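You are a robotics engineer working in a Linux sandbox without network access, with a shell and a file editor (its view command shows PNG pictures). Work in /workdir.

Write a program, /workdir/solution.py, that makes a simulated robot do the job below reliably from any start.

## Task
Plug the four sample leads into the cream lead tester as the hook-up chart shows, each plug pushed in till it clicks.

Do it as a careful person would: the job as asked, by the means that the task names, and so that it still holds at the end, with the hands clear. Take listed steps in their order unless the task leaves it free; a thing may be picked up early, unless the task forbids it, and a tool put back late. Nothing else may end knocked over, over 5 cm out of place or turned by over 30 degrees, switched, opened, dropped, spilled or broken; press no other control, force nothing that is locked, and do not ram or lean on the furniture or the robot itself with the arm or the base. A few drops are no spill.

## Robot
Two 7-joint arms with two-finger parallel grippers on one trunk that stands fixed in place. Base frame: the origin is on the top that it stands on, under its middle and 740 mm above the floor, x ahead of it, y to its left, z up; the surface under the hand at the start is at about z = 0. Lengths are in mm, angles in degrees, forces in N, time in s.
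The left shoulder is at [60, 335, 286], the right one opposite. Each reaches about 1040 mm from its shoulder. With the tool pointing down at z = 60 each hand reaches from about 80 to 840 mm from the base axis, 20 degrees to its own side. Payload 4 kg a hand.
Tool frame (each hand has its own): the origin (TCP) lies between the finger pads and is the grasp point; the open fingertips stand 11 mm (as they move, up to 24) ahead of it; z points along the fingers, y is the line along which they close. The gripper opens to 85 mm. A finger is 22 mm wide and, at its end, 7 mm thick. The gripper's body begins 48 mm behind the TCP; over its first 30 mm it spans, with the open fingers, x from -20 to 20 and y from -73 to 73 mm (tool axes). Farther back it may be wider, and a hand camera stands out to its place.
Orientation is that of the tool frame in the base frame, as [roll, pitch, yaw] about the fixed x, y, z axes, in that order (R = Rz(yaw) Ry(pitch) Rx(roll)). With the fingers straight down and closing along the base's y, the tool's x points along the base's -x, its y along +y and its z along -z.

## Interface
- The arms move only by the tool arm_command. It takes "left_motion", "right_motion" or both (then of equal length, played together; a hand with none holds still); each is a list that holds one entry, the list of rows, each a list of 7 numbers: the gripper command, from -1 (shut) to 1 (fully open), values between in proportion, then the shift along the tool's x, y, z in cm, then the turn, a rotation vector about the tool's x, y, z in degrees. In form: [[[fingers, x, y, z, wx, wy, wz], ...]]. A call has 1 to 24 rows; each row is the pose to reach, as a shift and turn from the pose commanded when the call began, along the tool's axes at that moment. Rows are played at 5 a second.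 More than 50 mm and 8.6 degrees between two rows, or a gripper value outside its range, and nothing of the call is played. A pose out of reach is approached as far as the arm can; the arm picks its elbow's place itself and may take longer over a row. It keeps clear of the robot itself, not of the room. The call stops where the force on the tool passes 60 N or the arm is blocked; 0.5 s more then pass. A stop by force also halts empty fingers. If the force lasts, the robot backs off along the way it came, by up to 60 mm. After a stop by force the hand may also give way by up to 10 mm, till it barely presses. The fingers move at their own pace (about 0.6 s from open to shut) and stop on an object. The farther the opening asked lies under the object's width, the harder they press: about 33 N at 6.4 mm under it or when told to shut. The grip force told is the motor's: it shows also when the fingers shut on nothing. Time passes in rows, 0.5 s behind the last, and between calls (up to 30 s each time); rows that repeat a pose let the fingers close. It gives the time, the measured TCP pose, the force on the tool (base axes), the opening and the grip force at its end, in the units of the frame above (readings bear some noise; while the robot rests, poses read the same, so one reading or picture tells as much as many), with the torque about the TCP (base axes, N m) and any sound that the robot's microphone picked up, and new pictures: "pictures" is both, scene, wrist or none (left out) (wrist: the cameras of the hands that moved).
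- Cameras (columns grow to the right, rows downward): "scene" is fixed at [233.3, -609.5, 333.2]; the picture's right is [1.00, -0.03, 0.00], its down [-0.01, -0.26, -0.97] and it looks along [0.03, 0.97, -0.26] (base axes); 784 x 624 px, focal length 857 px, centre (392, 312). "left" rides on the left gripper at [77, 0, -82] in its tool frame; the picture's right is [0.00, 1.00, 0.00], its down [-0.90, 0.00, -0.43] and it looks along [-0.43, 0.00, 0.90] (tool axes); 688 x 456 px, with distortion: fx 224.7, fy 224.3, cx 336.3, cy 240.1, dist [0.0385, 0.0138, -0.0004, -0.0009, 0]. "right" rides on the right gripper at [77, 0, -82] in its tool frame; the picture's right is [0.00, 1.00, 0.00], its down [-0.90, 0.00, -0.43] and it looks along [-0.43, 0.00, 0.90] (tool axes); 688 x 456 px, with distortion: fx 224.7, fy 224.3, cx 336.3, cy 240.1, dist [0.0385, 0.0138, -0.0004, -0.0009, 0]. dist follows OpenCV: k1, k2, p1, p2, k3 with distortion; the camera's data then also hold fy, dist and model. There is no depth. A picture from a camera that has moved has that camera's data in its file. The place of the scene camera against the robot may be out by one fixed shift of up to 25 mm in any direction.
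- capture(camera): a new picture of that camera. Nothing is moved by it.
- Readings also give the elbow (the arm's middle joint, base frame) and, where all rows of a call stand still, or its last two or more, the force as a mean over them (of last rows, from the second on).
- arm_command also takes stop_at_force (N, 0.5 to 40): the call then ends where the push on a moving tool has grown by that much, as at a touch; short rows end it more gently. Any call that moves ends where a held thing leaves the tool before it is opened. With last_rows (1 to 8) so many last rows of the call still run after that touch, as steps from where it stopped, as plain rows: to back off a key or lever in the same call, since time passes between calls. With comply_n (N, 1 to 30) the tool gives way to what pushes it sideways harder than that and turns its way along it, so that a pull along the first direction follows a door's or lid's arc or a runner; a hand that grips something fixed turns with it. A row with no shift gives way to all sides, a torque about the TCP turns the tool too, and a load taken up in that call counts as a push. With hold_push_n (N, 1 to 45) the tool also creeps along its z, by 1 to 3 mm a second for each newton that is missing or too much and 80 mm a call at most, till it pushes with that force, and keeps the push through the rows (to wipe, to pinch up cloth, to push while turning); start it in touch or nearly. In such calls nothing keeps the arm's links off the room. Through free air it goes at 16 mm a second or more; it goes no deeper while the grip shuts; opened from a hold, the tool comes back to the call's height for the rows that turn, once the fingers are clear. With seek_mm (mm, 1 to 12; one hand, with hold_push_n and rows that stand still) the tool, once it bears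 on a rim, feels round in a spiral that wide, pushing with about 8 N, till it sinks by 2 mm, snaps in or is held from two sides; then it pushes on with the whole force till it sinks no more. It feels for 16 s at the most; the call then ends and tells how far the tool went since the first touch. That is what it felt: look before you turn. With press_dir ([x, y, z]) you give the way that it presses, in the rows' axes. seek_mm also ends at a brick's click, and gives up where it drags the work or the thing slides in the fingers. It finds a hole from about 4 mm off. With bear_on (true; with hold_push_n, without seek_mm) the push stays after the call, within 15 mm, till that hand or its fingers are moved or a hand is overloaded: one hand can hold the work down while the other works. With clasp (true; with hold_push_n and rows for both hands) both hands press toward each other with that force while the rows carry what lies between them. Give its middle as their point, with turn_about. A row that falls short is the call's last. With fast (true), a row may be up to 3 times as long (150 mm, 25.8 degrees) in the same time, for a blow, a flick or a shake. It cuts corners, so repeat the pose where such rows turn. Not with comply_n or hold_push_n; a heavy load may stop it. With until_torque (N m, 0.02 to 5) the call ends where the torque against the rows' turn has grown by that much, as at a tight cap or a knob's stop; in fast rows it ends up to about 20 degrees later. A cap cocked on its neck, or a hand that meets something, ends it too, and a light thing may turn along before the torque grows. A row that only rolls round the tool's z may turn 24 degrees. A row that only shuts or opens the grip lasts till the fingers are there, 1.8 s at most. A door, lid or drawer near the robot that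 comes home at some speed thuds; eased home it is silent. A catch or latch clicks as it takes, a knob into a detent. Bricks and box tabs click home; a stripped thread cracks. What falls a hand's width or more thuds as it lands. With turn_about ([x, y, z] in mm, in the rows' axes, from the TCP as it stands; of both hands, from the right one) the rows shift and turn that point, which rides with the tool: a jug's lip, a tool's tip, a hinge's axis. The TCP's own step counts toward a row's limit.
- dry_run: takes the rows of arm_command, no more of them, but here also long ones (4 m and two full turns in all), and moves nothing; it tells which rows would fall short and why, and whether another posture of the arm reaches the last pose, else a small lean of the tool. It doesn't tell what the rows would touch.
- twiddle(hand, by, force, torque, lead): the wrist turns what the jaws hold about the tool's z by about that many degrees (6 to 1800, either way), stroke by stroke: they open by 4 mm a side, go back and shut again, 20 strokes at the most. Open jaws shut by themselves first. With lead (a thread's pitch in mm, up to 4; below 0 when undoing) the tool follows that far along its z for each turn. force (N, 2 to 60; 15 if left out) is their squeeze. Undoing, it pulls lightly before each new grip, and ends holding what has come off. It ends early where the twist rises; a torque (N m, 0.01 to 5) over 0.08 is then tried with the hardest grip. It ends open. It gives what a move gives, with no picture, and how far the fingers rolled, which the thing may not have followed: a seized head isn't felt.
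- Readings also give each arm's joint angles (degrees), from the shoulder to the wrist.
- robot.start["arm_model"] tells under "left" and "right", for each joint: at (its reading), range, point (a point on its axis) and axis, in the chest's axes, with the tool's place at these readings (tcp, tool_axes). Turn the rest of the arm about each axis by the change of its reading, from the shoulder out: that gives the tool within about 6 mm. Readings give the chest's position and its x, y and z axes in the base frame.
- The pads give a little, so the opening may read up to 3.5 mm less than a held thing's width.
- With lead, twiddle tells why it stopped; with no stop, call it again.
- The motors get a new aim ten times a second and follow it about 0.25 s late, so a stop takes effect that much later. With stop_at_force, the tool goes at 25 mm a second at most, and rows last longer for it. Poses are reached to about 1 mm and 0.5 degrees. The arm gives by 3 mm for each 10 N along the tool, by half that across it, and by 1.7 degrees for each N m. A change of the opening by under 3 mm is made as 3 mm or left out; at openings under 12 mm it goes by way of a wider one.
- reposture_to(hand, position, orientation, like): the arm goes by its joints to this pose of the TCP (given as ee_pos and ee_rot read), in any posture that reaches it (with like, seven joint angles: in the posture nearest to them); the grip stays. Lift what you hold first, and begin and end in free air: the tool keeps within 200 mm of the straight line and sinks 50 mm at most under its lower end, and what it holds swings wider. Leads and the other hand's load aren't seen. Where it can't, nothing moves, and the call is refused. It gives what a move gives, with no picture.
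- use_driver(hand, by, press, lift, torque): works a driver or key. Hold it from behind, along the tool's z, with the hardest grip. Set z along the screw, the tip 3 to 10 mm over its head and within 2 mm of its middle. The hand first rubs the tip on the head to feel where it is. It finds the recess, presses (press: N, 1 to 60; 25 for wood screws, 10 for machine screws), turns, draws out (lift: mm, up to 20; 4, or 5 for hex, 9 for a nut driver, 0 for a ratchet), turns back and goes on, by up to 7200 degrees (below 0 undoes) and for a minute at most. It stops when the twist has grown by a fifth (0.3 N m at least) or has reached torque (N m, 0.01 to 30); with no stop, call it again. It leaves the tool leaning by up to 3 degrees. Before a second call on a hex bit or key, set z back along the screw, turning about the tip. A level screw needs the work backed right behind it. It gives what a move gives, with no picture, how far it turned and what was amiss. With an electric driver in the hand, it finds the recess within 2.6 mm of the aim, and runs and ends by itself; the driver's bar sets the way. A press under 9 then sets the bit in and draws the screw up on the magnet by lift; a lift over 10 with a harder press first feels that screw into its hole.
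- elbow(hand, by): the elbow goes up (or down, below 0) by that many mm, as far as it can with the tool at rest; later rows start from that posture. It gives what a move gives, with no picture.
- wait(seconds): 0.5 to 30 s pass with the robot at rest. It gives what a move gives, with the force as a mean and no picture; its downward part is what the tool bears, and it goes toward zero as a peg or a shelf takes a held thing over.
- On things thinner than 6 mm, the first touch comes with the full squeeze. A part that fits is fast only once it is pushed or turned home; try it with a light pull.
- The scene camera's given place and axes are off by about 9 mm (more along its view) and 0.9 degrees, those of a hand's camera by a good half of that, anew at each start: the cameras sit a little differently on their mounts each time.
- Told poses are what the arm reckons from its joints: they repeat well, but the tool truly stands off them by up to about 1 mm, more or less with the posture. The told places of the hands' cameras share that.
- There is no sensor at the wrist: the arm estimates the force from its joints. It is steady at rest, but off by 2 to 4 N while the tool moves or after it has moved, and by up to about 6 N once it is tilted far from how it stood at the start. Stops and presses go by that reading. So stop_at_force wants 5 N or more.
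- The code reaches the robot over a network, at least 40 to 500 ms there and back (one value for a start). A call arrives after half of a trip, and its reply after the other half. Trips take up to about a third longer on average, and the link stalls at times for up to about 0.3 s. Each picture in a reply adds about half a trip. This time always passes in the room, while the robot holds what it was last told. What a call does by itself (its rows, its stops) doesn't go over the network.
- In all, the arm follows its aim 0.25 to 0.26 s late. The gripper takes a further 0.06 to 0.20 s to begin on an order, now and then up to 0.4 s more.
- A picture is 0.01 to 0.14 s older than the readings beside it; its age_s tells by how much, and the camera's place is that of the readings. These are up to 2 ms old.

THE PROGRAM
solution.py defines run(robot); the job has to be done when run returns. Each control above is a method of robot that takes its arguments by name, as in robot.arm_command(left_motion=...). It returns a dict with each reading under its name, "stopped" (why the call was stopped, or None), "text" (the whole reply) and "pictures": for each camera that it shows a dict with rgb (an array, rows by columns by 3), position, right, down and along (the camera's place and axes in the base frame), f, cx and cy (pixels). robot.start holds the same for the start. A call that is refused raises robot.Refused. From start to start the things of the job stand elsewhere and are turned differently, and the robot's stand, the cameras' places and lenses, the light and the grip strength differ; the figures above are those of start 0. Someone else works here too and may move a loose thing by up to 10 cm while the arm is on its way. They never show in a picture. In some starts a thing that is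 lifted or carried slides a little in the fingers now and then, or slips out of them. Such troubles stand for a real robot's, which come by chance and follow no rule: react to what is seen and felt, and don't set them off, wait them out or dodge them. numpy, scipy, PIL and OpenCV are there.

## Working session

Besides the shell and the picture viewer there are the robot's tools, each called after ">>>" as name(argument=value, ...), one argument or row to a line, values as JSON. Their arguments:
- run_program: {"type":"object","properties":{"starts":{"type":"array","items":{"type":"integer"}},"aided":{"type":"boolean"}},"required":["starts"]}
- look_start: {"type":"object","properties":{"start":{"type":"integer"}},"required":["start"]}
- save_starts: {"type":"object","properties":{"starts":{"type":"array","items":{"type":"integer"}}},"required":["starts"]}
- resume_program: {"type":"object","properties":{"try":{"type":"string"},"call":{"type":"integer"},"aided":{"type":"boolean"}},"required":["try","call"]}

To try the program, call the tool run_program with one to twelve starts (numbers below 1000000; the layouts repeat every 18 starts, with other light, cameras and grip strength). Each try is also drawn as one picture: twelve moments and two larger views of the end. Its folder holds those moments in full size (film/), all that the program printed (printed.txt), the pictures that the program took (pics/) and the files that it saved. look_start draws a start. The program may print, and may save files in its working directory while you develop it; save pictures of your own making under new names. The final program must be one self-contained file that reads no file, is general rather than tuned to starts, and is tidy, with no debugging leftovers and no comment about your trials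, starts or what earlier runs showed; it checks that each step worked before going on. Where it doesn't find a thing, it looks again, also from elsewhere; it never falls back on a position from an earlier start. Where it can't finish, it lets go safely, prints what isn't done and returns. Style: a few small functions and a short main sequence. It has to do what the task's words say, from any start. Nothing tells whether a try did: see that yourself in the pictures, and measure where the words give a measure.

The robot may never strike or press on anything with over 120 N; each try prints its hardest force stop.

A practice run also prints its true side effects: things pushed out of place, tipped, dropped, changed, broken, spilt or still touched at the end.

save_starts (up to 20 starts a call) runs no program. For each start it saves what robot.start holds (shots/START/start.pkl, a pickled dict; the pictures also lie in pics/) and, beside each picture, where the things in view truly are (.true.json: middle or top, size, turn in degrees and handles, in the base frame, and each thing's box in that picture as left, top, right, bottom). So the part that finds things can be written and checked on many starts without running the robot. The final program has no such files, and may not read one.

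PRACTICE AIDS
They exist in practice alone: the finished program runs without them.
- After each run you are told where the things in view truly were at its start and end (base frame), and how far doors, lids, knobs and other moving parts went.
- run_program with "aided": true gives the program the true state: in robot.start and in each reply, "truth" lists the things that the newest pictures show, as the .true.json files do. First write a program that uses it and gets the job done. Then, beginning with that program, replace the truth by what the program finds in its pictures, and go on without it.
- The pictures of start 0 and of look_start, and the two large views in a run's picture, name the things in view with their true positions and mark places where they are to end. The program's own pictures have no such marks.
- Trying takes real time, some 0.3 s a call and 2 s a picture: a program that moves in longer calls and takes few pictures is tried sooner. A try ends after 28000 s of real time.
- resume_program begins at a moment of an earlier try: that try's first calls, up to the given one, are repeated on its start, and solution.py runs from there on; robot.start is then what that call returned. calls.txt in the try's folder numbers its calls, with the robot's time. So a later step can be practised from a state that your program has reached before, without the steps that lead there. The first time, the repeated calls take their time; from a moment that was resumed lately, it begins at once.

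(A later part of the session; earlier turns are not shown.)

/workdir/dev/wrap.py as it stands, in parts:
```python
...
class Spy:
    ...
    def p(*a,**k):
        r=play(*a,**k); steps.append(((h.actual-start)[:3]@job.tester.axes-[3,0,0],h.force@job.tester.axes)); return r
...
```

```bash
cd /workdir && cat > dev/p.sh <<'E'
#!/bin/bash
# p.sh run K...: file names of the pictures tagged pK
r=$1; shift; for k in "$@"; do c=""; [[ $k == *:* ]] && c=":${k#*:}"; echo "$(ls /workdir/runs/$r/pics/*.png | grep -v '/000_' | sed -n "${k%%:*}p")$c"; done
E
chmod +x dev/p.sh; tail -n +13 runs/015_start23/log.txt | cut -c1-190 | grep -v "^ move"; tail -5 runs/015_start23/printed.txt
```

```text
  grasp 1 r SQ  cost 0 [-5.  -0.  19.7] [33.8  0.  -0. ] 27 entry [0. 0.]
  in hand p27 [  5.3   0.  -20. ] 14.8 aim [-0.7 -0.8] ERR [ 0.2  0.3 -0.2] tilt 90 [39.0, 51.0]
  push True 84 0.3/-0 2.3/4 3.1/8 4.2/14 7.7/15 | yz [ 1.  -0.4] F [-2.3  4.4] helper [-5.8, 4.8, 39.9]
SURVEY 91 p29 249s [405.1 121.4] -2.3 4B  y(-47,-107,-13) r(-121,73,30) r(-144,110,30) w(-40,-174,20) w(-23,-215,21) y(-42,-64,-27|89)
  inspect p30 yellow 0.84 z6.0 [-23.2  -0.    0. ] TRUE yel [ 0.8 -0.7  0. ] yaw -23 tilt 90 [0.0, 12.0]
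  grasp 2 l SQ  cost 45 [-8.  -4.8 22.6] [-23.2   0.   12. ] 27 entry [-12.  24.]
  in hand p33 [  8.4   0.  -23.6] 16.0 aim [0. 0.] ERR [ 8.7  1.  -0.2] tilt 88 [38.0, 53.0]
  set down 122 [-73.4 140. ] ()
PRINT 122 the plug in the hand is not the yellow one
SURVEY 124 p35 337s [404.5 121. ] -2.5 4B  y(-85,-88,-61) r(-121,73,30) r(-145,111,29) y(-62,143,33) w(-40,-175,22) w(-23,-214,22)
  inspect p36 red 0.95 z6.0 [29.5 -0.   0. ] TRUE red [ 0.6  0.9 -0. ] yaw 29 tilt 90 [0.0, 12.0]
  grasp 3 r SQ  cost 0 [-5.   0.  19.7] [29.5  0.   0. ] 27 entry [  0. -12.]
  in hand p39 [  4.9  -0.  -20. ] 14.8 aim [ 0.4 -0.3] ERR [ 0.4  0.2 -0.3] tilt 90 [39.0, 51.0]
  push True 154 0.3/1 2.9/6 4.6/10 8.9/11 | yz [0.8 0.1] F [-0.1  3.1] helper [-7.5, 5.0, 37.1]
SURVEY 161 p41 434s [405.3 121.3] -2.3 4BC  y(-96,75,40) r(-139,92,73) w(-40,-174,21) w(-23,-215,21) y(-82,-93,-28|88)
  inspect p42 red 0.94 z6.0 [73.3 -0.  -0. ] TRUE red [ 0.4  0.7 -0. ] yaw 73 tilt 90 [0.0, 12.0]
  grasp 4 r SQ  cost 0 [-5.  -0.  19.7] [73.3  0.  -0. ] 27 entry [0. 0.]
  in hand p45 [  4.7   0.  -20.5] 14.8 aim [ 0.1 -0.7] ERR [ 0.6 -0.3 -0.3] tilt 94 [39.0, 53.0]
  push True 189 0.2/2 1.4/5 2.3/10 3.7/14 4.5/18 8.6/18 | yz [ 0.9 -0.2] F [-2.7  1.3] helper [-5.7, 1.6, 41.1]
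SURVEY 196 p47 518s [405.2 121.2] -2.3 24BC  w(-40,-174,20) w(-23,-215,21) y(-86,-102,-32) y(-77,43,36)
  inspect p48 yellow 0.92 z7.0 [-33.8   0.   78.7] TRUE yel [0.6 0.1 2. ] yaw -34 tilt 90 [0.0, 18.0]
  grasp 5 r SQ  cost 0 [-5.  21.9 -0. ] [-33.8  -0.  -11.3] 27 entry [  0. -12.]
  held 207 [  4.5  -0.  -22.7] False 12.4
      # 211 arm_ ['right hand out of reach, approached as far as the arm can: row 1 (row 1: joint 6 at its end (1 is at the shoulder); short by 29.0 mm and 0.0 degrees)']
PRINT 211 the right hand did not get to its place (out of reach)
      # 213 arm_ ['right hand out of reach, approached as far as the arm can: row 1 (row 1: joint 6 at its end (1 is at the shoulder); short by 4.0 mm and 1.0 degrees)']
PRINT 213 the right hand did not get to its place (out of reach)
      # 215 arm_ ['right hand out of reach, approached as far as the arm can: row 1 (row 1: joint 6 at its end (1 is at the shoulder); short by 7.0 mm and 1.0 degrees)']
PRINT 215 Not done: no plug is home in socket 1, 3, A, D.
the plug in the hand is not the yellow one
the right hand did not get to its place (out of reach)
the right hand did not get to its place (out of reach)
Not done: no plug is home in socket 1, 3, A, D.
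```

```bash
cd /workdir && wc -l src/*.py && cat src/10_head.py src/20_tester.py
```

```text
  164 src/10_head.py
  177 src/20_tester.py
  188 src/30_plugs.py
  116 src/40_hand.py
  185 src/45_plan.py
  318 src/50_steps.py
 1148 total
"""Plug four leads into the lead tester as its hook-up chart shows.

Lengths are in mm, angles in degrees. The tester's frame has its origin on the bench under the
middle of the socket face, x into the tester and y toward socket 1. A plug's frame has its origin
in the middle of the plug's body, x toward the nose and y across the wide side.
"""
import itertools
from collections import Counter
from contextlib import contextmanager, suppress
from dataclasses import dataclass
from functools import cached_property, partial

import cv2
import numpy as np
from scipy.optimize import least_squares, linear_sum_assignment
from scipy.spatial.transform import Rotation

TESTER = np.array([[0.0, -165.0, 0.0], [90.0, 165.0, 80.0]])  # a box is given by two opposite corners
TOP = TESTER[1, 2]
SOCKET_Y = dict(zip("1234ABCD", (141.0, 105.0, 69.0, 33.0, -33.0, -69.0, -105.0, -141.0)))
SOCKET_Z = 45.0
STRIP_YS = np.arange(-156, 156.1, 0.5)
COLOURS = ("red", "yellow", "black", "white")
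BODY = np.array([[-10.0, -7.5, -6.0], [10.0, 7.5, 6.0]])
NOSE = np.array([[10.0, -5.5, -4.0], [18.5, 5.5, 4.0]])
BOOT = np.array([[-21.0, -3.5, -3.5], [-10.0, 3.5, 3.5]])
UP = np.array([0.0, 0.0, 1.0])


class Trouble(Exception):
    """A step did not work."""


# ---------------------------------------------------------------- geometry

def turn(axes, *angles):
    return Rotation.from_euler(axes, angles if len(angles) > 1 else angles[0], degrees=True).as_matrix()


def wrap(angle):
    return (angle + 180.0) % 360.0 - 180.0


def heading(vector):
    return np.degrees(np.arctan2(vector[1], vector[0]))


def ramp(values, zero, one):
    return np.clip((values - zero) / (one - zero), 0, 1).astype(np.float32)


def corners(box):
    return np.array(list(itertools.product(*np.transpose(box))))


def surface(box):
    """Points all over a box, about 5 mm apart."""
    points = np.stack(np.meshgrid(*[np.linspace(low, high, int((high - low) / 5) + 2) for low, high in box.T]), -1)
    return points[((points == box[0]) | (points == box[1])).any(-1)]


def grid(origin, across, down, columns, rows):
    """The points origin + column * across + row * down, as an array of rows by columns by 3."""
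    return (np.asarray(origin, float) + np.multiply.outer(columns, np.asarray(across, float))[None]
            + np.multiply.outer(rows, np.asarray(down, float))[:, None])


@dataclass
class Pose:
    at: np.ndarray
    axes: np.ndarray

    @property
    def yaw(self):
        return heading(self.axes[:, 0])

    @property
    def angles(self):
        """Yaw, pitch and roll."""
        return Rotation.from_matrix(self.axes).as_euler("ZYX", degrees=True)

    def out(self, points):
        """From this frame to the base frame."""
        return np.asarray(points, float) @ self.axes.T + self.at

    def into(self, points):
        """From the base frame to this frame."""
        return (np.asarray(points, float) - self.at) @ self.axes

    def nudged(self, step):
        """This pose after a shift step[:3] and a turn step[3:], both in its own axes."""
        return Pose(self.out(step[:3]), self.axes @ Rotation.from_rotvec(np.radians(step[3:])).as_matrix())


def flat_pose(x, y, yaw, z=0.0):
    return Pose(np.array([x, y, z], float), turn("z", yaw))


class View:
    """A hand camera's picture; mount is the correction to the camera's told pose."""

    def __init__(self, picture, mount=np.zeros(6)):
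        self.picture, self.mount = picture, mount
        self.rgb = picture["rgb"].astype(np.float32)
        axes = np.array([picture["right"], picture["down"], picture["along"]], float).T
        self.told = Pose(np.array(picture["position"], float), Rotation.from_matrix(axes).as_matrix())
        self.pose = self.told.nudged(mount)
        self.focal = np.array([picture["f"], picture.get("fy", picture["f"])])
        self.centre = np.array([picture["cx"], picture["cy"]]) - 0.5  # counted from the first pixel's middle
        self.dist = np.array(picture.get("dist", np.zeros(5)), float)

    def project(self, points, pose=None):
        local = (pose or self.pose).into(points)
        x, y = np.moveaxis(local[..., :2] / np.maximum(local[..., 2:], 1.0), -1, 0).clip(-2.5, 2.5)
        k1, k2, p1, p2, k3 = self.dist
        r2 = x * x + y * y
        radial = 1 + r2 * (k1 + r2 * (k2 + r2 * k3))
        bent = np.stack([x * radial + 2 * p1 * x * y + p2 * (r2 + 2 * x * x),
                         y * radial + 2 * p2 * x * y + p1 * (r2 + 2 * y * y)], -1)
        return bent * self.focal + self.centre

    def sample(self, image, points, outside=0.0):
        """The image's values where a 2-D array of points shows in it."""
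        pixels = self.project(points).astype(np.float32)
        return cv2.remap(image, pixels, None, cv2.INTER_LINEAR, borderValue=(outside,) * 3)

    def silhouette(self, pose, boxes):
        """The pixels that boxes in the given frame cover."""
        mask = np.zeros(self.rgb.shape[:2], np.uint8)
        for box in boxes:
            pixels = np.round(self.project(pose.out(corners(box))) * 16).astype(np.int32)
            cv2.fillConvexPoly(mask, cv2.convexHull(pixels), 1, shift=4)
        return mask

    @cached_property
    def shades(self):
        """How much each pixel looks like each lead's colour, like the blue bench, and like it alone (0 to 1)."""
        red, green, blue = np.moveaxis(cv2.GaussianBlur(self.rgb, (0, 0), 0.6) + 1, -1, 0)
        bluish = (blue > 1.3 * red) & (blue > 70)
        if not bluish.any():
            raise Trouble("the bench is not in view")
        level, tint = np.median(green[bluish]), np.median((red / blue)[bluish])
        grey = ramp(red / blue, tint + 0.04, 0.96)
        warm = ramp(blue / red, 0.8, 0.6)
        bright = ramp(green / level, 0.55, 0.8)
        reddish = ramp(green / red, 0.68, 0.52)
        bench = (1 - grey) * ramp(blue / green, 0.95, 1.08) * ramp(green / level, 0.2, 0.35)
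        nearby = cv2.medianBlur(np.uint8(200 * np.clip(red / blue, tint - 0.08, tint + 0.08)), 41) / 200
        return {"white": grey * bright * (1 - warm), "black": ramp(red / blue, 0.6, 0.8) * (1 - bright) * (1 - warm),
                "red": warm * reddish, "yellow": warm * (1 - reddish),
                "bench": bench, "bare": bench * ramp(red / blue - nearby, 0.16, 0.06)}


def best_match(image, template):
    """The best normalised correlation, and its offset (column, row) from the image's middle."""
    scores = cv2.matchTemplate(image.astype(np.float32), template.astype(np.float32), cv2.TM_CCOEFF_NORMED)
    row, column = np.unravel_index(scores.argmax(), scores.shape)
    if not (0 < row < scores.shape[0] - 1 and 0 < column < scores.shape[1] - 1):
        return 0.0, np.zeros(2)
    lines = scores[row, column - 1:column + 2], scores[row - 1:row + 2, column]
    fine = [0.5 * (a - c) / min(a - 2 * b + c, -1e-9) for a, b, c in lines]
    return scores[row, column], np.array([column, row]) + fine - (np.array(scores.shape[::-1]) - 1) / 2


# ---------------------------------------------------------------- the tester

def seat(tester, name, gap=0.0):
    """The pose of a plug in a socket, its body gap short of the face."""
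    return Pose(tester.out([-BODY[1, 0] - gap, SOCKET_Y[name], SOCKET_Z]), tester.axes)


@dataclass
class Marks:
    """A picture of a strip along the tester that has one mark for each socket."""
    middle: np.ndarray
    upward: np.ndarray
    half_height: float
    reach: float  # how far from its expected place a mark is looked for
    strip: np.ndarray = None

    def seen(self, view, tester, half_width, y=0.0, margin=0.0):
        """A stretch of the strip as seen from straight ahead, in the red channel."""
        steps = lambda half: np.arange(-half - margin, half + margin + 0.1, 0.5)
        points = grid(self.middle, [0, 1, 0], self.upward, y + steps(half_width), steps(self.half_height))
        return view.sample(view.rgb[..., 0], tester.out(points))

    def of(self, name):
        return self.strip[:, abs(STRIP_YS - SOCKET_Y[name]) <= 13]

    def point(self, name):
        return self.middle + [0, SOCKET_Y[name], 0]

    def shift(self, offset):
        """An offset in the strip's pixels as a shift in the tester's frame."""
        return 0.5 * (offset[1] * self.upward + [0, offset[0], 0])


def socket_frames():
    """The light frames round the empty sockets."""
    y = np.abs(STRIP_YS[:, None] - list(SOCKET_Y.values())).min(1)[None]
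    z = np.abs(np.arange(-11, 11.1, 0.5))[:, None]
    inside = lambda half_y, half_z: np.clip(0.5 - np.maximum(y - half_y, z - half_z), 0, 1)
    return Marks(SOCKET_Z * UP, UP, 11, 6, inside(10.0, 8.5) - inside(6.5, 5.0))


def top_labels(view, tester):
    """The sockets' labels on the tester's top, which no plug will hide."""
    labels = Marks(np.array([16.0, 0.0, TOP]), np.array([1.0, 0.0, 0.0]), 12, 12)
    labels.strip = labels.seen(view, tester, STRIP_YS[-1])
    return labels


def find_tester(view):
    """A rough pose of the tester from its cream top, with its dark face in front and bench at the ends, or None."""
    depth, width, height = np.ptp(TESTER, axis=0)
    step = 3.0
    xs, ys = np.arange(150, 650, step), np.arange(-480, 480, step)
    plane = grid(UP * height, [0, 1, 0], [1, 0, 0], ys, xs)
    red, _, blue = np.moveaxis(view.sample(view.rgb, plane), -1, 0)
    cream = (red > 0.75 * blue) * ramp(red / np.percentile(red, 97), 0.3, 0.7)
    bench = view.sample(view.shades["bench"], plane)
    offsets = grid([0, 0, 0], [0, 1, 0], [1, 0, 0], np.arange(-70, 71) * step, np.arange(-50, 51) * step)
    mean = lambda image, part: cv2.filter2D(image, -1, part / part.sum(), borderType=cv2.BORDER_CONSTANT)
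    found = []
    for yaw in np.arange(-24.0, 25.0, 2.0):
        x, y, _ = np.moveaxis(offsets @ turn("z", yaw), -1, 0)
        across, along = (x > 0) & (x < depth), abs(y) < width / 2
        score = (mean(cream, across & along) - mean(cream, (x > -12) & (x <= 0) & along)
                 + mean(bench, across & ~along & (abs(y) < width / 2 + 15)))
        row, column = np.unravel_index(score.argmax(), score.shape)
        found.append((score.max(), xs[row], ys[column], yaw))
    score, *place = max(found)
    return flat_pose(*place) if score > 1.2 else None


def align_marks(view, tester, marks):
    """The pose near a rough one in which the whole strip fits this one picture best."""
    fits = []
    for x, yaw in itertools.product(range(-30, 31, 6), (-4, -2, 0, 2, 4)):
        pose = tester.nudged([x, 0, 0, 0, 0, yaw])
        score, offset = best_match(marks.seen(view, pose, STRIP_YS[-1], margin=20), marks.strip)
        fits.append((score, Pose(pose.out(marks.shift(offset)), pose.axes)))
    return max(fits, key=lambda fit: fit[0])[1]


def spot_marks(view, tester, marks, least=0.74):
    """The pixel of each mark that shows near its expected place."""
    spots = {}
    for name, y in SOCKET_Y.items():
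        score, offset = best_match(marks.seen(view, tester, 13, y, marks.reach), marks.of(name))
        if score > least:
            spots[name] = view.project(tester.out(marks.point(name) + marks.shift(offset)))
    return spots


def fit_tester(views, tester, marks, rough=False, calibrate=False):
    """The tester's pose from its marks, and the camera's mount, which is fitted too with calibrate."""
    mount = views[0].mount
    for near in (not rough, True, True):
        spots = [spot_marks(view, tester if near else align_marks(view, tester, marks), marks) for view in views]
        if min(map(len, spots)) < 2 or sum(map(len, spots)) < 4 * len(views):
            raise Trouble("too few sockets are in view")

        def misses(values):
            pose, errors = flat_pose(*values[:3]), []
            for view, seen in zip(views, spots):
                camera = view.told.nudged(values[3:]) if calibrate else view.pose
                errors += [view.project(pose.out(marks.point(name)), camera) - pixel for name, pixel in seen.items()]
            return np.concatenate([np.ravel(errors), values[3:] / [16, 16, 16, 2, 2, 2] if calibrate else []])

        fit = least_squares(misses, [*tester.at[:2], tester.yaw, *(mount if calibrate else [])], loss="soft_l1")
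        tester = flat_pose(*fit.x[:3])
        if calibrate:
            mount = fit.x[3:]
            views = [View(view.picture, mount) for view in views]
    if np.median(np.abs(fit.fun)) > 1.0:
        raise Trouble("the sockets do not fit the tester's shape")
    return tester, mount


# ---------------------------------------------------------------- the chart

def glyph(ink):
    """The largest mark near the middle of a patch, cut out and brought to a standard size."""
    ink = cv2.normalize(ink.astype(np.float32), None, 0, 1, cv2.NORM_MINMAX)
    _, _, stats, middles = cv2.connectedComponentsWithStats((ink > 0.55).astype(np.uint8))
    off_middle = np.linalg.norm(middles / ink.shape[::-1] - 0.5, axis=1)
    x, y, width, height, _ = stats[1 + (stats[:, 4] * np.exp(-20 * off_middle ** 2))[1:].argmax()]
    cut = cv2.GaussianBlur(cv2.resize(ink[y:y + height, x:x + width], (16, 20)), (0, 0), 0.8).ravel()
    return (cut - cut.mean()) / (np.linalg.norm(cut - cut.mean()) + 1e-9)


def bar_ends(mask):
    """The left and right end of each long, thin and about level patch in a mask."""
    solid = cv2.morphologyEx(mask.astype(np.uint8), cv2.MORPH_OPEN, np.ones((3, 9), np.uint8))
    count, patches, stats, _ = cv2.connectedComponentsWithStats(solid)
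    ends = []
    for index in range(1, count):
        left, _, length, height, area = stats[index]
        if 100 < length < 280 and height < 0.3 * length and 0.025 < area / length ** 2 < 0.09:
            rows, columns = np.nonzero(patches == index)
            line = np.polyfit(columns, rows, 1)
            ends.append(np.array([[x, np.polyval(line, x)] for x in (left, left + length)]))
    return ends


def chart_reading(view, front, labels):
    """How clear the chart is if it faces as the given pose does, and the sockets named beside each lead's bar."""
    plane = grid(front.at, -front.axes[:, 1], front.axes @ [-0.3, 0, -0.95], np.arange(-420, 420), np.arange(-170, 170))
    red, green, blue = np.moveaxis(view.sample(view.rgb, plane) + 1, -1, 0)
    paper = cv2.morphologyEx(green, cv2.MORPH_CLOSE, np.ones((25, 25), np.uint8))
    masks = {"red": (green < 0.6 * red) & (blue < 0.7 * red), "yellow": (green > 0.7 * red) & (blue < 0.6 * green),
             "black": (red < 0.5 * paper) & (green < 0.5 * paper) & (paper > 80)}
    bars = {colour: bar_ends(mask) for colour, mask in masks.items()}
    bars = {colour: [ends for ends in found for other in bars["red"][:1] if (np.abs(ends - other) < [25, 130]).all()]
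            for colour, found in bars.items()}
    if any(len(found) != 1 for found in bars.values()):
        return 0.0, {}
    chart, clearness = {colour: [] for colour in COLOURS}, 1.0
    for names, along in (("1234", -0.26), ("ABCD", 1.25)):
        scores = np.zeros((4, 4))  # the white lead gets the socket that is left over
        for colour, [(left, right)] in bars.items():
            size = int(0.11 * (right - left)[0]) * 2
            written = glyph(-cv2.getRectSubPix(green, (size, size), tuple(left + along * (right - left))))
            scores[COLOURS.index(colour)] = [written @ glyph(-labels.of(name)[::-1, ::-1]) for name in names]
        for row, column in zip(*linear_sum_assignment(-scores)):
            chart[COLOURS[row]].append(names[column])
            if COLOURS[row] in bars:
                clearness = min(clearness, scores[row, column] * (scores[row].argmax() == column))
    return clearness, chart


def read_chart(view, tester, labels):
    """The two sockets of each lead, from the chart that stands behind the tester."""
    readings = [chart_reading(view, tester.nudged([235, 0, 190, 0, 0, yaw]), labels) for yaw in range(-32, 33, 8)]
    clearness, chart = max(readings, key=lambda reading: reading[0])
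    if clearness < 0.6:
        raise Trouble("the chart could not be read")
    return chart
```

```bash
cd /workdir && cat src/30_plugs.py src/40_hand.py
```

```text
# ---------------------------------------------------------------- the plugs

@dataclass
class Plug:
    pose: Pose
    colour: str
    score: float


def box_edges(box):
    """Points on a box's edges, with the edge's direction and the normals of its two faces."""
    edges = []
    for axis in range(3):
        b, c = (axis + 1) % 3, (axis + 2) % 3
        for i, j in itertools.product((0, 1), repeat=2):
            for along in np.arange(box[0, axis] + 1.5, box[1, axis] - 1.4, 1.5):
                point = np.zeros(3)
                point[[axis, b, c]] = along, box[i, b], box[j, c]
                edges.append([point, np.eye(3)[axis], np.eye(3)[b] * (2 * i - 1), np.eye(3)[c] * (2 * j - 1)])
    return np.array(edges)


GLOW = 0.6  # by so many pixels a white thing looks larger than it is
PLUG_EDGES = np.concatenate([box_edges(BODY), box_edges(NOSE)])


def read_pixels(image, pixels):
    return cv2.remap(image, pixels.astype(np.float32), None, cv2.INTER_LINEAR)


def outline_matches(view, pose, reach):
    """Points of the plug's outline, their outward normals and the pixels of the white edge nearby."""
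    points, along, first, second = np.moveaxis(PLUG_EDGES, 1, 0)
    sight = pose.into(view.pose.at) - points
    rim = (sight * first).sum(1) * (sight * second).sum(1) < 0
    points, along, outward = points[rim], along[rim], (first + second)[rim]
    pixels = view.project(pose.out(points))
    normals = (view.project(pose.out(points + along)) - pixels)[:, ::-1] * [1, -1]
    normals /= np.linalg.norm(normals, axis=1, keepdims=True) + 1e-9
    normals *= np.sign(((view.project(pose.out(points + outward)) - pixels) * normals).sum(1, keepdims=True))
    offsets = np.arange(-reach - 2, reach + 2.1, 0.5)
    lines = pixels[:, None] + normals[:, None] * offsets[:, None]
    white, bench = read_pixels(view.shades["white"], lines), read_pixels(view.shades["bench"], lines)
    step = np.minimum(white[:, :-8], white[:, 2:-6] + 0.3) * bench[:, 8:]
    step *= (white[:, 4:-4] >= 0.5) & (white[:, 5:-3] < 0.5)
    best = (step * (1 - 0.3 * np.abs(offsets[4:-4]) / reach)).argmax(1)
    index = np.arange(len(best))
    inner, outer = white[index, best + 4], white[index, best + 5]
    offset = offsets[best + 4] + 0.5 * (inner - 0.5) / np.maximum(inner - outer, 1e-3)
    hidden = read_pixels(view.silhouette(pose, (BODY, NOSE, BOOT)), (pixels + 1.8 * normals)[None])[0]
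    good = (step[index, best] > 0.35) & (hidden == 0)
    return points[good], normals[good], (pixels + normals * offset[:, None])[good]


def fit_plug(views, guess, leeway, reaches=(5, 3, 2)):
    """The pose on the bench whose outline fits the pictures; leeway is how far its six values may stray."""
    step = np.zeros(6)
    for reach in reaches:
        matches = [outline_matches(view, guess.nudged(step), reach) for view in views]

        def misses(values):
            pose = guess.nudged(values)
            errors = np.concatenate([((view.project(pose.out(points)) - pixels) * normals).sum(1) + GLOW
                                     for view, (points, normals, pixels) in zip(views, matches)])
            lowest = pose.out(corners(BODY))[:, 2].min()
            return np.r_[errors / (1 + (errors / 0.6) ** 2) ** 0.25, values / leeway, lowest * (0.4 + 2 * (lowest < 0))]

        step = least_squares(misses, step, max_nfev=8).x
    return guess.nudged(step)


def plug_score(view, pose):
    """Near 1 where a plug in this pose is white all over and has the bench round it."""
    x, y = view.project(pose.at).astype(int)
    if not (10 < x < view.rgb.shape[1] - 10 and 10 < y < view.rgb.shape[0] - 10):
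        return 0.0
    window = np.s_[max(y - 60, 0):y + 60, max(x - 60, 0):x + 60]
    plug = view.silhouette(pose, (BODY, NOSE))[window]
    tail = view.silhouette(pose, (BOOT + [[0, -1, -1], [0, 1, 1]],))[window]
    wider = view.silhouette(pose, [box + [[-3.5] * 3, [3.5] * 3] for box in (BODY, NOSE)])[window]
    inside = cv2.erode(plug, None) > tail
    ring = wider > (cv2.dilate(plug, None) | tail)
    white, bench = view.shades["white"][window], view.shades["bench"][window]
    if inside.sum() < 12 or not ring.any():
        return 0.0
    cables = np.clip(1 - white - bench, 0, 1)[inside].mean()
    return (white[inside].mean() + 0.8 * min(cables, 0.3) - white[ring].mean()
            - 1.5 * max(0.6 - bench[ring].mean(), 0))


def boot_colour(views, pose):
    """The colour of the lead right behind the plug, and the share of that stretch that shows it."""
    points = pose.out(grid([0, 0, 0], [1, 0, 0], [0, 1, 0], np.arange(-21.0, -13.0), np.array([-1.0, 0.0, 1.0])))
    shares = {colour: np.mean([view.sample(view.shades[colour], points).mean() for view in views])
              for colour in COLOURS}
    return max(shares.items(), key=lambda item: item[1])


def plug_guesses(view, tester, covered):
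    """Poses on the bench where the picture has something shaped like a plug with its lead."""
    step = 1.5
    xs, ys = np.arange(-380, 130, step), np.arange(-480, 480, step)
    points = grid(tester.at + 7 * UP, tester.axes[:, 1], tester.axes[:, 0], ys, xs)
    white = view.sample(view.shades["white"] * (1 - covered), points)
    lead = view.sample(1 - view.shades["bench"], points)
    offsets = grid([0, 0, 0], [0, 1, 0], [1, 0, 0], np.arange(-22, 23) * step, np.arange(-22, 23) * step)
    yaws, scores = np.arange(-180, 180, 12.0), []
    for yaw in yaws:
        x, y, _ = np.moveaxis(offsets @ turn("z", yaw), -1, 0)
        plug = (abs(x) < 10) & (abs(y) < 7) | (x > 0) & (x < 18) & (abs(y) < 5)
        ring = (x > -19) & (x < 26) & (abs(y) < 16) & ((abs(y) > 12) | (x > 22) | (x < -15) & (abs(y) > 7))
        tail = (x > -30) & (x < -13) & (abs(y) < 2)
        scores.append(cv2.filter2D(white, -1, plug / plug.sum() - ring / ring.sum())
                      + 0.3 * cv2.filter2D(lead, -1, tail / tail.sum()))
    best, which = np.max(scores, 0), np.argmax(scores, 0)
    peaks = np.argwhere((best > 0.65) & (best >= cv2.dilate(best, np.ones((11, 11), np.uint8))))
    peaks = sorted(map(tuple, peaks), key=lambda peak: -best[peak])[:16]
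    return [flat_pose(*points[peak][:2], tester.yaw + yaws[which[peak]], 6.0) for peak in peaks]


def settle_plug(views, tester, guess, leeway):
    """The best fit near a guess, either way round, flat or on its narrow side."""
    fits = []
    for step, doubt in (([0, 0, 0, 0, 0, 0], 0.0), ([7, 0, 0, 0, 0, 180], 0.0), ([0, 0, 1.5, 90, 0, 0], 0.04)):
        pose = fit_plug(views, guess.nudged(step), leeway)
        colour, share = boot_colour(views, pose)
        tail = tester.into(pose.out([-26, 0, 0]))
        doubt += max(0.6 - share, 0) + ((tail > TESTER[0]) & (tail < TESTER[1])).all()
        fits.append(Plug(pose, colour, np.mean([plug_score(view, pose) for view in views]) - doubt))
    return max(fits, key=lambda plug: plug.score)


def measure_plug(views, tester, guess):
    """A plug's pose from close views: flat on the bench, unless it is clearly raised or tilted."""
    plug = settle_plug(views, tester, flat_pose(*guess.at[:2], guess.yaw, 6.0), np.array([9, 9, 4, 30, 10, 20]))
    yaw, pitch, roll = plug.pose.angles
    if plug.pose.at[2] < 9.5 and -5 < pitch < 7 and abs(roll) < 14:
        flat = flat_pose(*plug.pose.at[:2], yaw, 6.0)
        plug.pose = fit_plug(views, flat, np.array([3, 3, 0.01, 0.01, 0.01, 5]), reaches=(2,))
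    else:
        plug.pose.at[2] -= 1.2  # its lower edges are lost in its own shadow
    return plug


def loose_plugs(view, tester, seated):
    """The plugs that lie about in a picture."""
    boxes = [np.array([[0, y, 0], [TESTER[1, 0], y + 55, TOP]]) for y in np.arange(*TESTER[:, 1], 55)]
    boxes += [BODY + tester.into(seat(tester, name).at) for name in seated]
    covered = cv2.dilate(view.silhouette(tester, boxes), None)
    covered[int(view.centre[1] + 0.17 * view.focal[1]):] = 1  # the fingers' part of the picture
    return [settle_plug([view], tester, guess, np.array([9, 9, 0.5, 2, 2, 20]))
            for guess in plug_guesses(view, tester, covered)]


def distinct(found):
    """The likely ones among plugs found in several pictures, each once, surest first."""
    plugs = []
    for plug in sorted(found, key=lambda plug: -plug.score):
        if plug.score > 0.55 and all(np.linalg.norm(plug.pose.at - other.pose.at) > 13 for other in plugs):
            plugs.append(plug)
    return plugs


def seat_gap(views, tester, name):
    """How far the plug in a socket stands out from its seat, or None if the socket is empty."""
    gaps, evidence, shares = np.arange(-1.0, 9.0), 0, []
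    for view in views:
        white, tail = view.shades["white"], view.silhouette(seat(tester, name), [BOOT - [[12, 0, 0], [0, 0, 0]]])
        bodies = [white[view.silhouette(seat(tester, name, gap), [BODY]) > tail] for gap in gaps]
        evidence += np.array([(body - 0.6).sum() for body in bodies])
        shares.append([body.sum() / max(body.size, 1) for body in bodies])
    best = evidence.argmax()
    return gaps[best] if np.min(shares, 0)[best] > 0.45 else None


def lead_course(views, plug):
    """Poses along the plug's boot and the first stretch of its lead, as far as that lies on the bench."""
    course = [flat_pose(*plug.pose.out([-24, 0, 0])[:2], plug.pose.yaw, 3.0)]
    ahead = grid([0, 0, 0], [-1, 0, 0], [0, 1, 0], np.arange(3.0, 14.0), np.zeros(1))
    while len(course) < 9:
        bends = [course[-1].nudged([0, 0, 0, 0, 0, angle]) for angle in range(-28, 29, 4)]
        shares = [np.mean([view.sample(view.shades[plug.colour], bend.out(ahead)) for view in views]) for bend in bends]
        if max(shares) < 0.5:
            break
        course.append(bends[np.argmax(shares)].nudged([-8, 0, 0, 0, 0, 0]))
    return course


# ---------------------------------------------------------------- the hands

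FINGERS_DOWN = np.diag([-1.0, 1.0, -1.0])
SHOULDER = np.array([60.0, 335.0])  # the left one
WORKING_POSTURE = [50, 20, -10, 90, 5, 70, 120]  # joint angles, the same for either arm
PARKED_POSTURE = [0, 5, 40, 90, 0, 88, 130]
TRAVEL_Z = 120.0  # the fingertips clear the tester from this height on


def place_at(point, yaw, lean=0.0, roll=0.0):
    """A place of the tool: x, y, z, yaw, forward lean and roll; with all angles 0 it points straight down."""
    return np.array([*point, yaw, lean, roll], float)


def upright(place):
    """The frame at the TCP with x ahead (away from the camera) and z back along the fingers."""
    return Pose(np.array(place[:3], float), turn("ZYX", place[3], -place[4], place[5]))


def tool_pose(place):
    return Pose(np.array(place[:3], float), upright(place).axes @ FINGERS_DOWN)


def moved(place, shift):
    return place + [*shift, 0, 0, 0]


def at_height(place, z):
    return moved(place, UP * (z - place[2]))


class Hand:
    """One arm with its gripper and camera: place is where the tool was told to be, actual where it is."""

    def __init__(self, robot, side):
        self.robot, self.side = robot, side
        self.outward = 1 if side == "left" else -1
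        self.mount, self.opening, self.place = np.zeros(6), 85.0, np.zeros(6)
        self.note(robot.start)
        self.place = self.actual

    def note(self, reply):
        read = lambda name: np.array(reply[f"{self.side}_{name}"], float)
        yaw, pitch, roll = Pose(read("ee_pos"), turn("xyz", *read("ee_rot")) @ FINGERS_DOWN).angles
        self.actual = place_at(read("ee_pos"), self.place[3] + wrap(yaw - self.place[3]), -pitch, roll)
        self.force, self.width = read("contact_force"), float(read("width"))
        return reply

    def call(self, control, **arguments):
        try:
            return self.note(getattr(self.robot, control)(**arguments))
        except self.robot.Refused as refusal:
            self.place = self.actual
            raise Trouble(f"a move of the {self.side} hand was refused ({refusal})") from refusal

    def play(self, places, **options):
        """One arm_command through the given places."""
        start, rows = tool_pose(self.place), []
        for pose in map(tool_pose, places):
            spin = Rotation.from_matrix(start.axes.T @ pose.axes).as_rotvec(degrees=True)
            rows.append([self.opening / 42.5 - 1, *(start.into(pose.at) / 10).tolist(), *spin.tolist()])
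        self.place = places[-1]
        reply = self.call("arm_command", **{f"{self.side}_motion": [rows]}, **options)
        if reply["stopped"] or "out of reach" in reply["text"]:
            self.place = self.actual
        return reply

    def go(self, *targets, stride=35.0, slack=6.0, picture=False, **options):
        """Move by straight lines, and make sure of arriving to within slack."""
        places, last = [], self.place
        for target in targets:
            count = max(np.linalg.norm(target[:3] - last[:3]) / stride, np.abs(target[3:] - last[3:]).sum() / 8, 1)
            places += list(np.linspace(last, target, int(np.ceil(count)) + 1)[1:])
            last = target
        places += [last] * (1 + picture)
        while places:
            batch, places = places[:20], places[20:]
            reply = self.play(batch, pictures="wrist" if picture and not places else "none", **options)
            if reply["stopped"] or (np.abs(self.actual - batch[-1]) * [1, 1, 1, 2, 2, 2]).max() > slack:
                raise Trouble(f"the {self.side} hand did not get to its place ({reply['stopped'] or 'out of reach'})")
            if places:
                places = list(np.linspace(self.place, batch[-1], 5)[1:]) * (self.place is not batch[-1]) + places
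        return View(reply["pictures"][self.side], self.mount) if picture else None

    def grip(self, opening):
        self.opening = opening
        self.play([self.place] * 3)

    def look_from(self, place, opening=85.0):
        """Travel above everything on the bench to a place and take a picture there."""
        self.opening = opening
        rise = [at_height(self.place, TRAVEL_Z)] * int(self.place[2] < TRAVEL_Z)
        return self.go(*rise, place, slack=60, picture=True)

    def strain(self, place):
        """How near the arm is to a limit with its fingers down at this place; from 1 on it is there."""
        reach = place[:2] - SHOULDER * [1, self.outward]
        roll = self.outward * (place[3] - heading(reach))
        return max((330 - np.linalg.norm(reach)) / 85, (35 - roll) / 50, (roll - 290) / 50)

    def take_posture(self, out, yaw, like):
        """Go by the joints to a place high above the bench, on the hand's own side."""
        self.place = place_at([335, self.outward * out, 400], self.outward * yaw)
        angles = Rotation.from_matrix(tool_pose(self.place).axes).as_euler("xyz", degrees=True)
        self.call("reposture_to", hand=self.side, position=self.place[:3].tolist(), orientation=angles.tolist(), like=like)

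    def park(self):
        out = max(self.outward * self.place[1], 250)
        self.go(at_height(self.place, max(self.place[2], 150)),
                place_at([335, self.outward * out, 400], self.outward * 40), stride=48, slack=60)
        self.take_posture(540, 90, PARKED_POSTURE)

    def come_in(self):
        self.take_posture(250, 40, WORKING_POSTURE)
```

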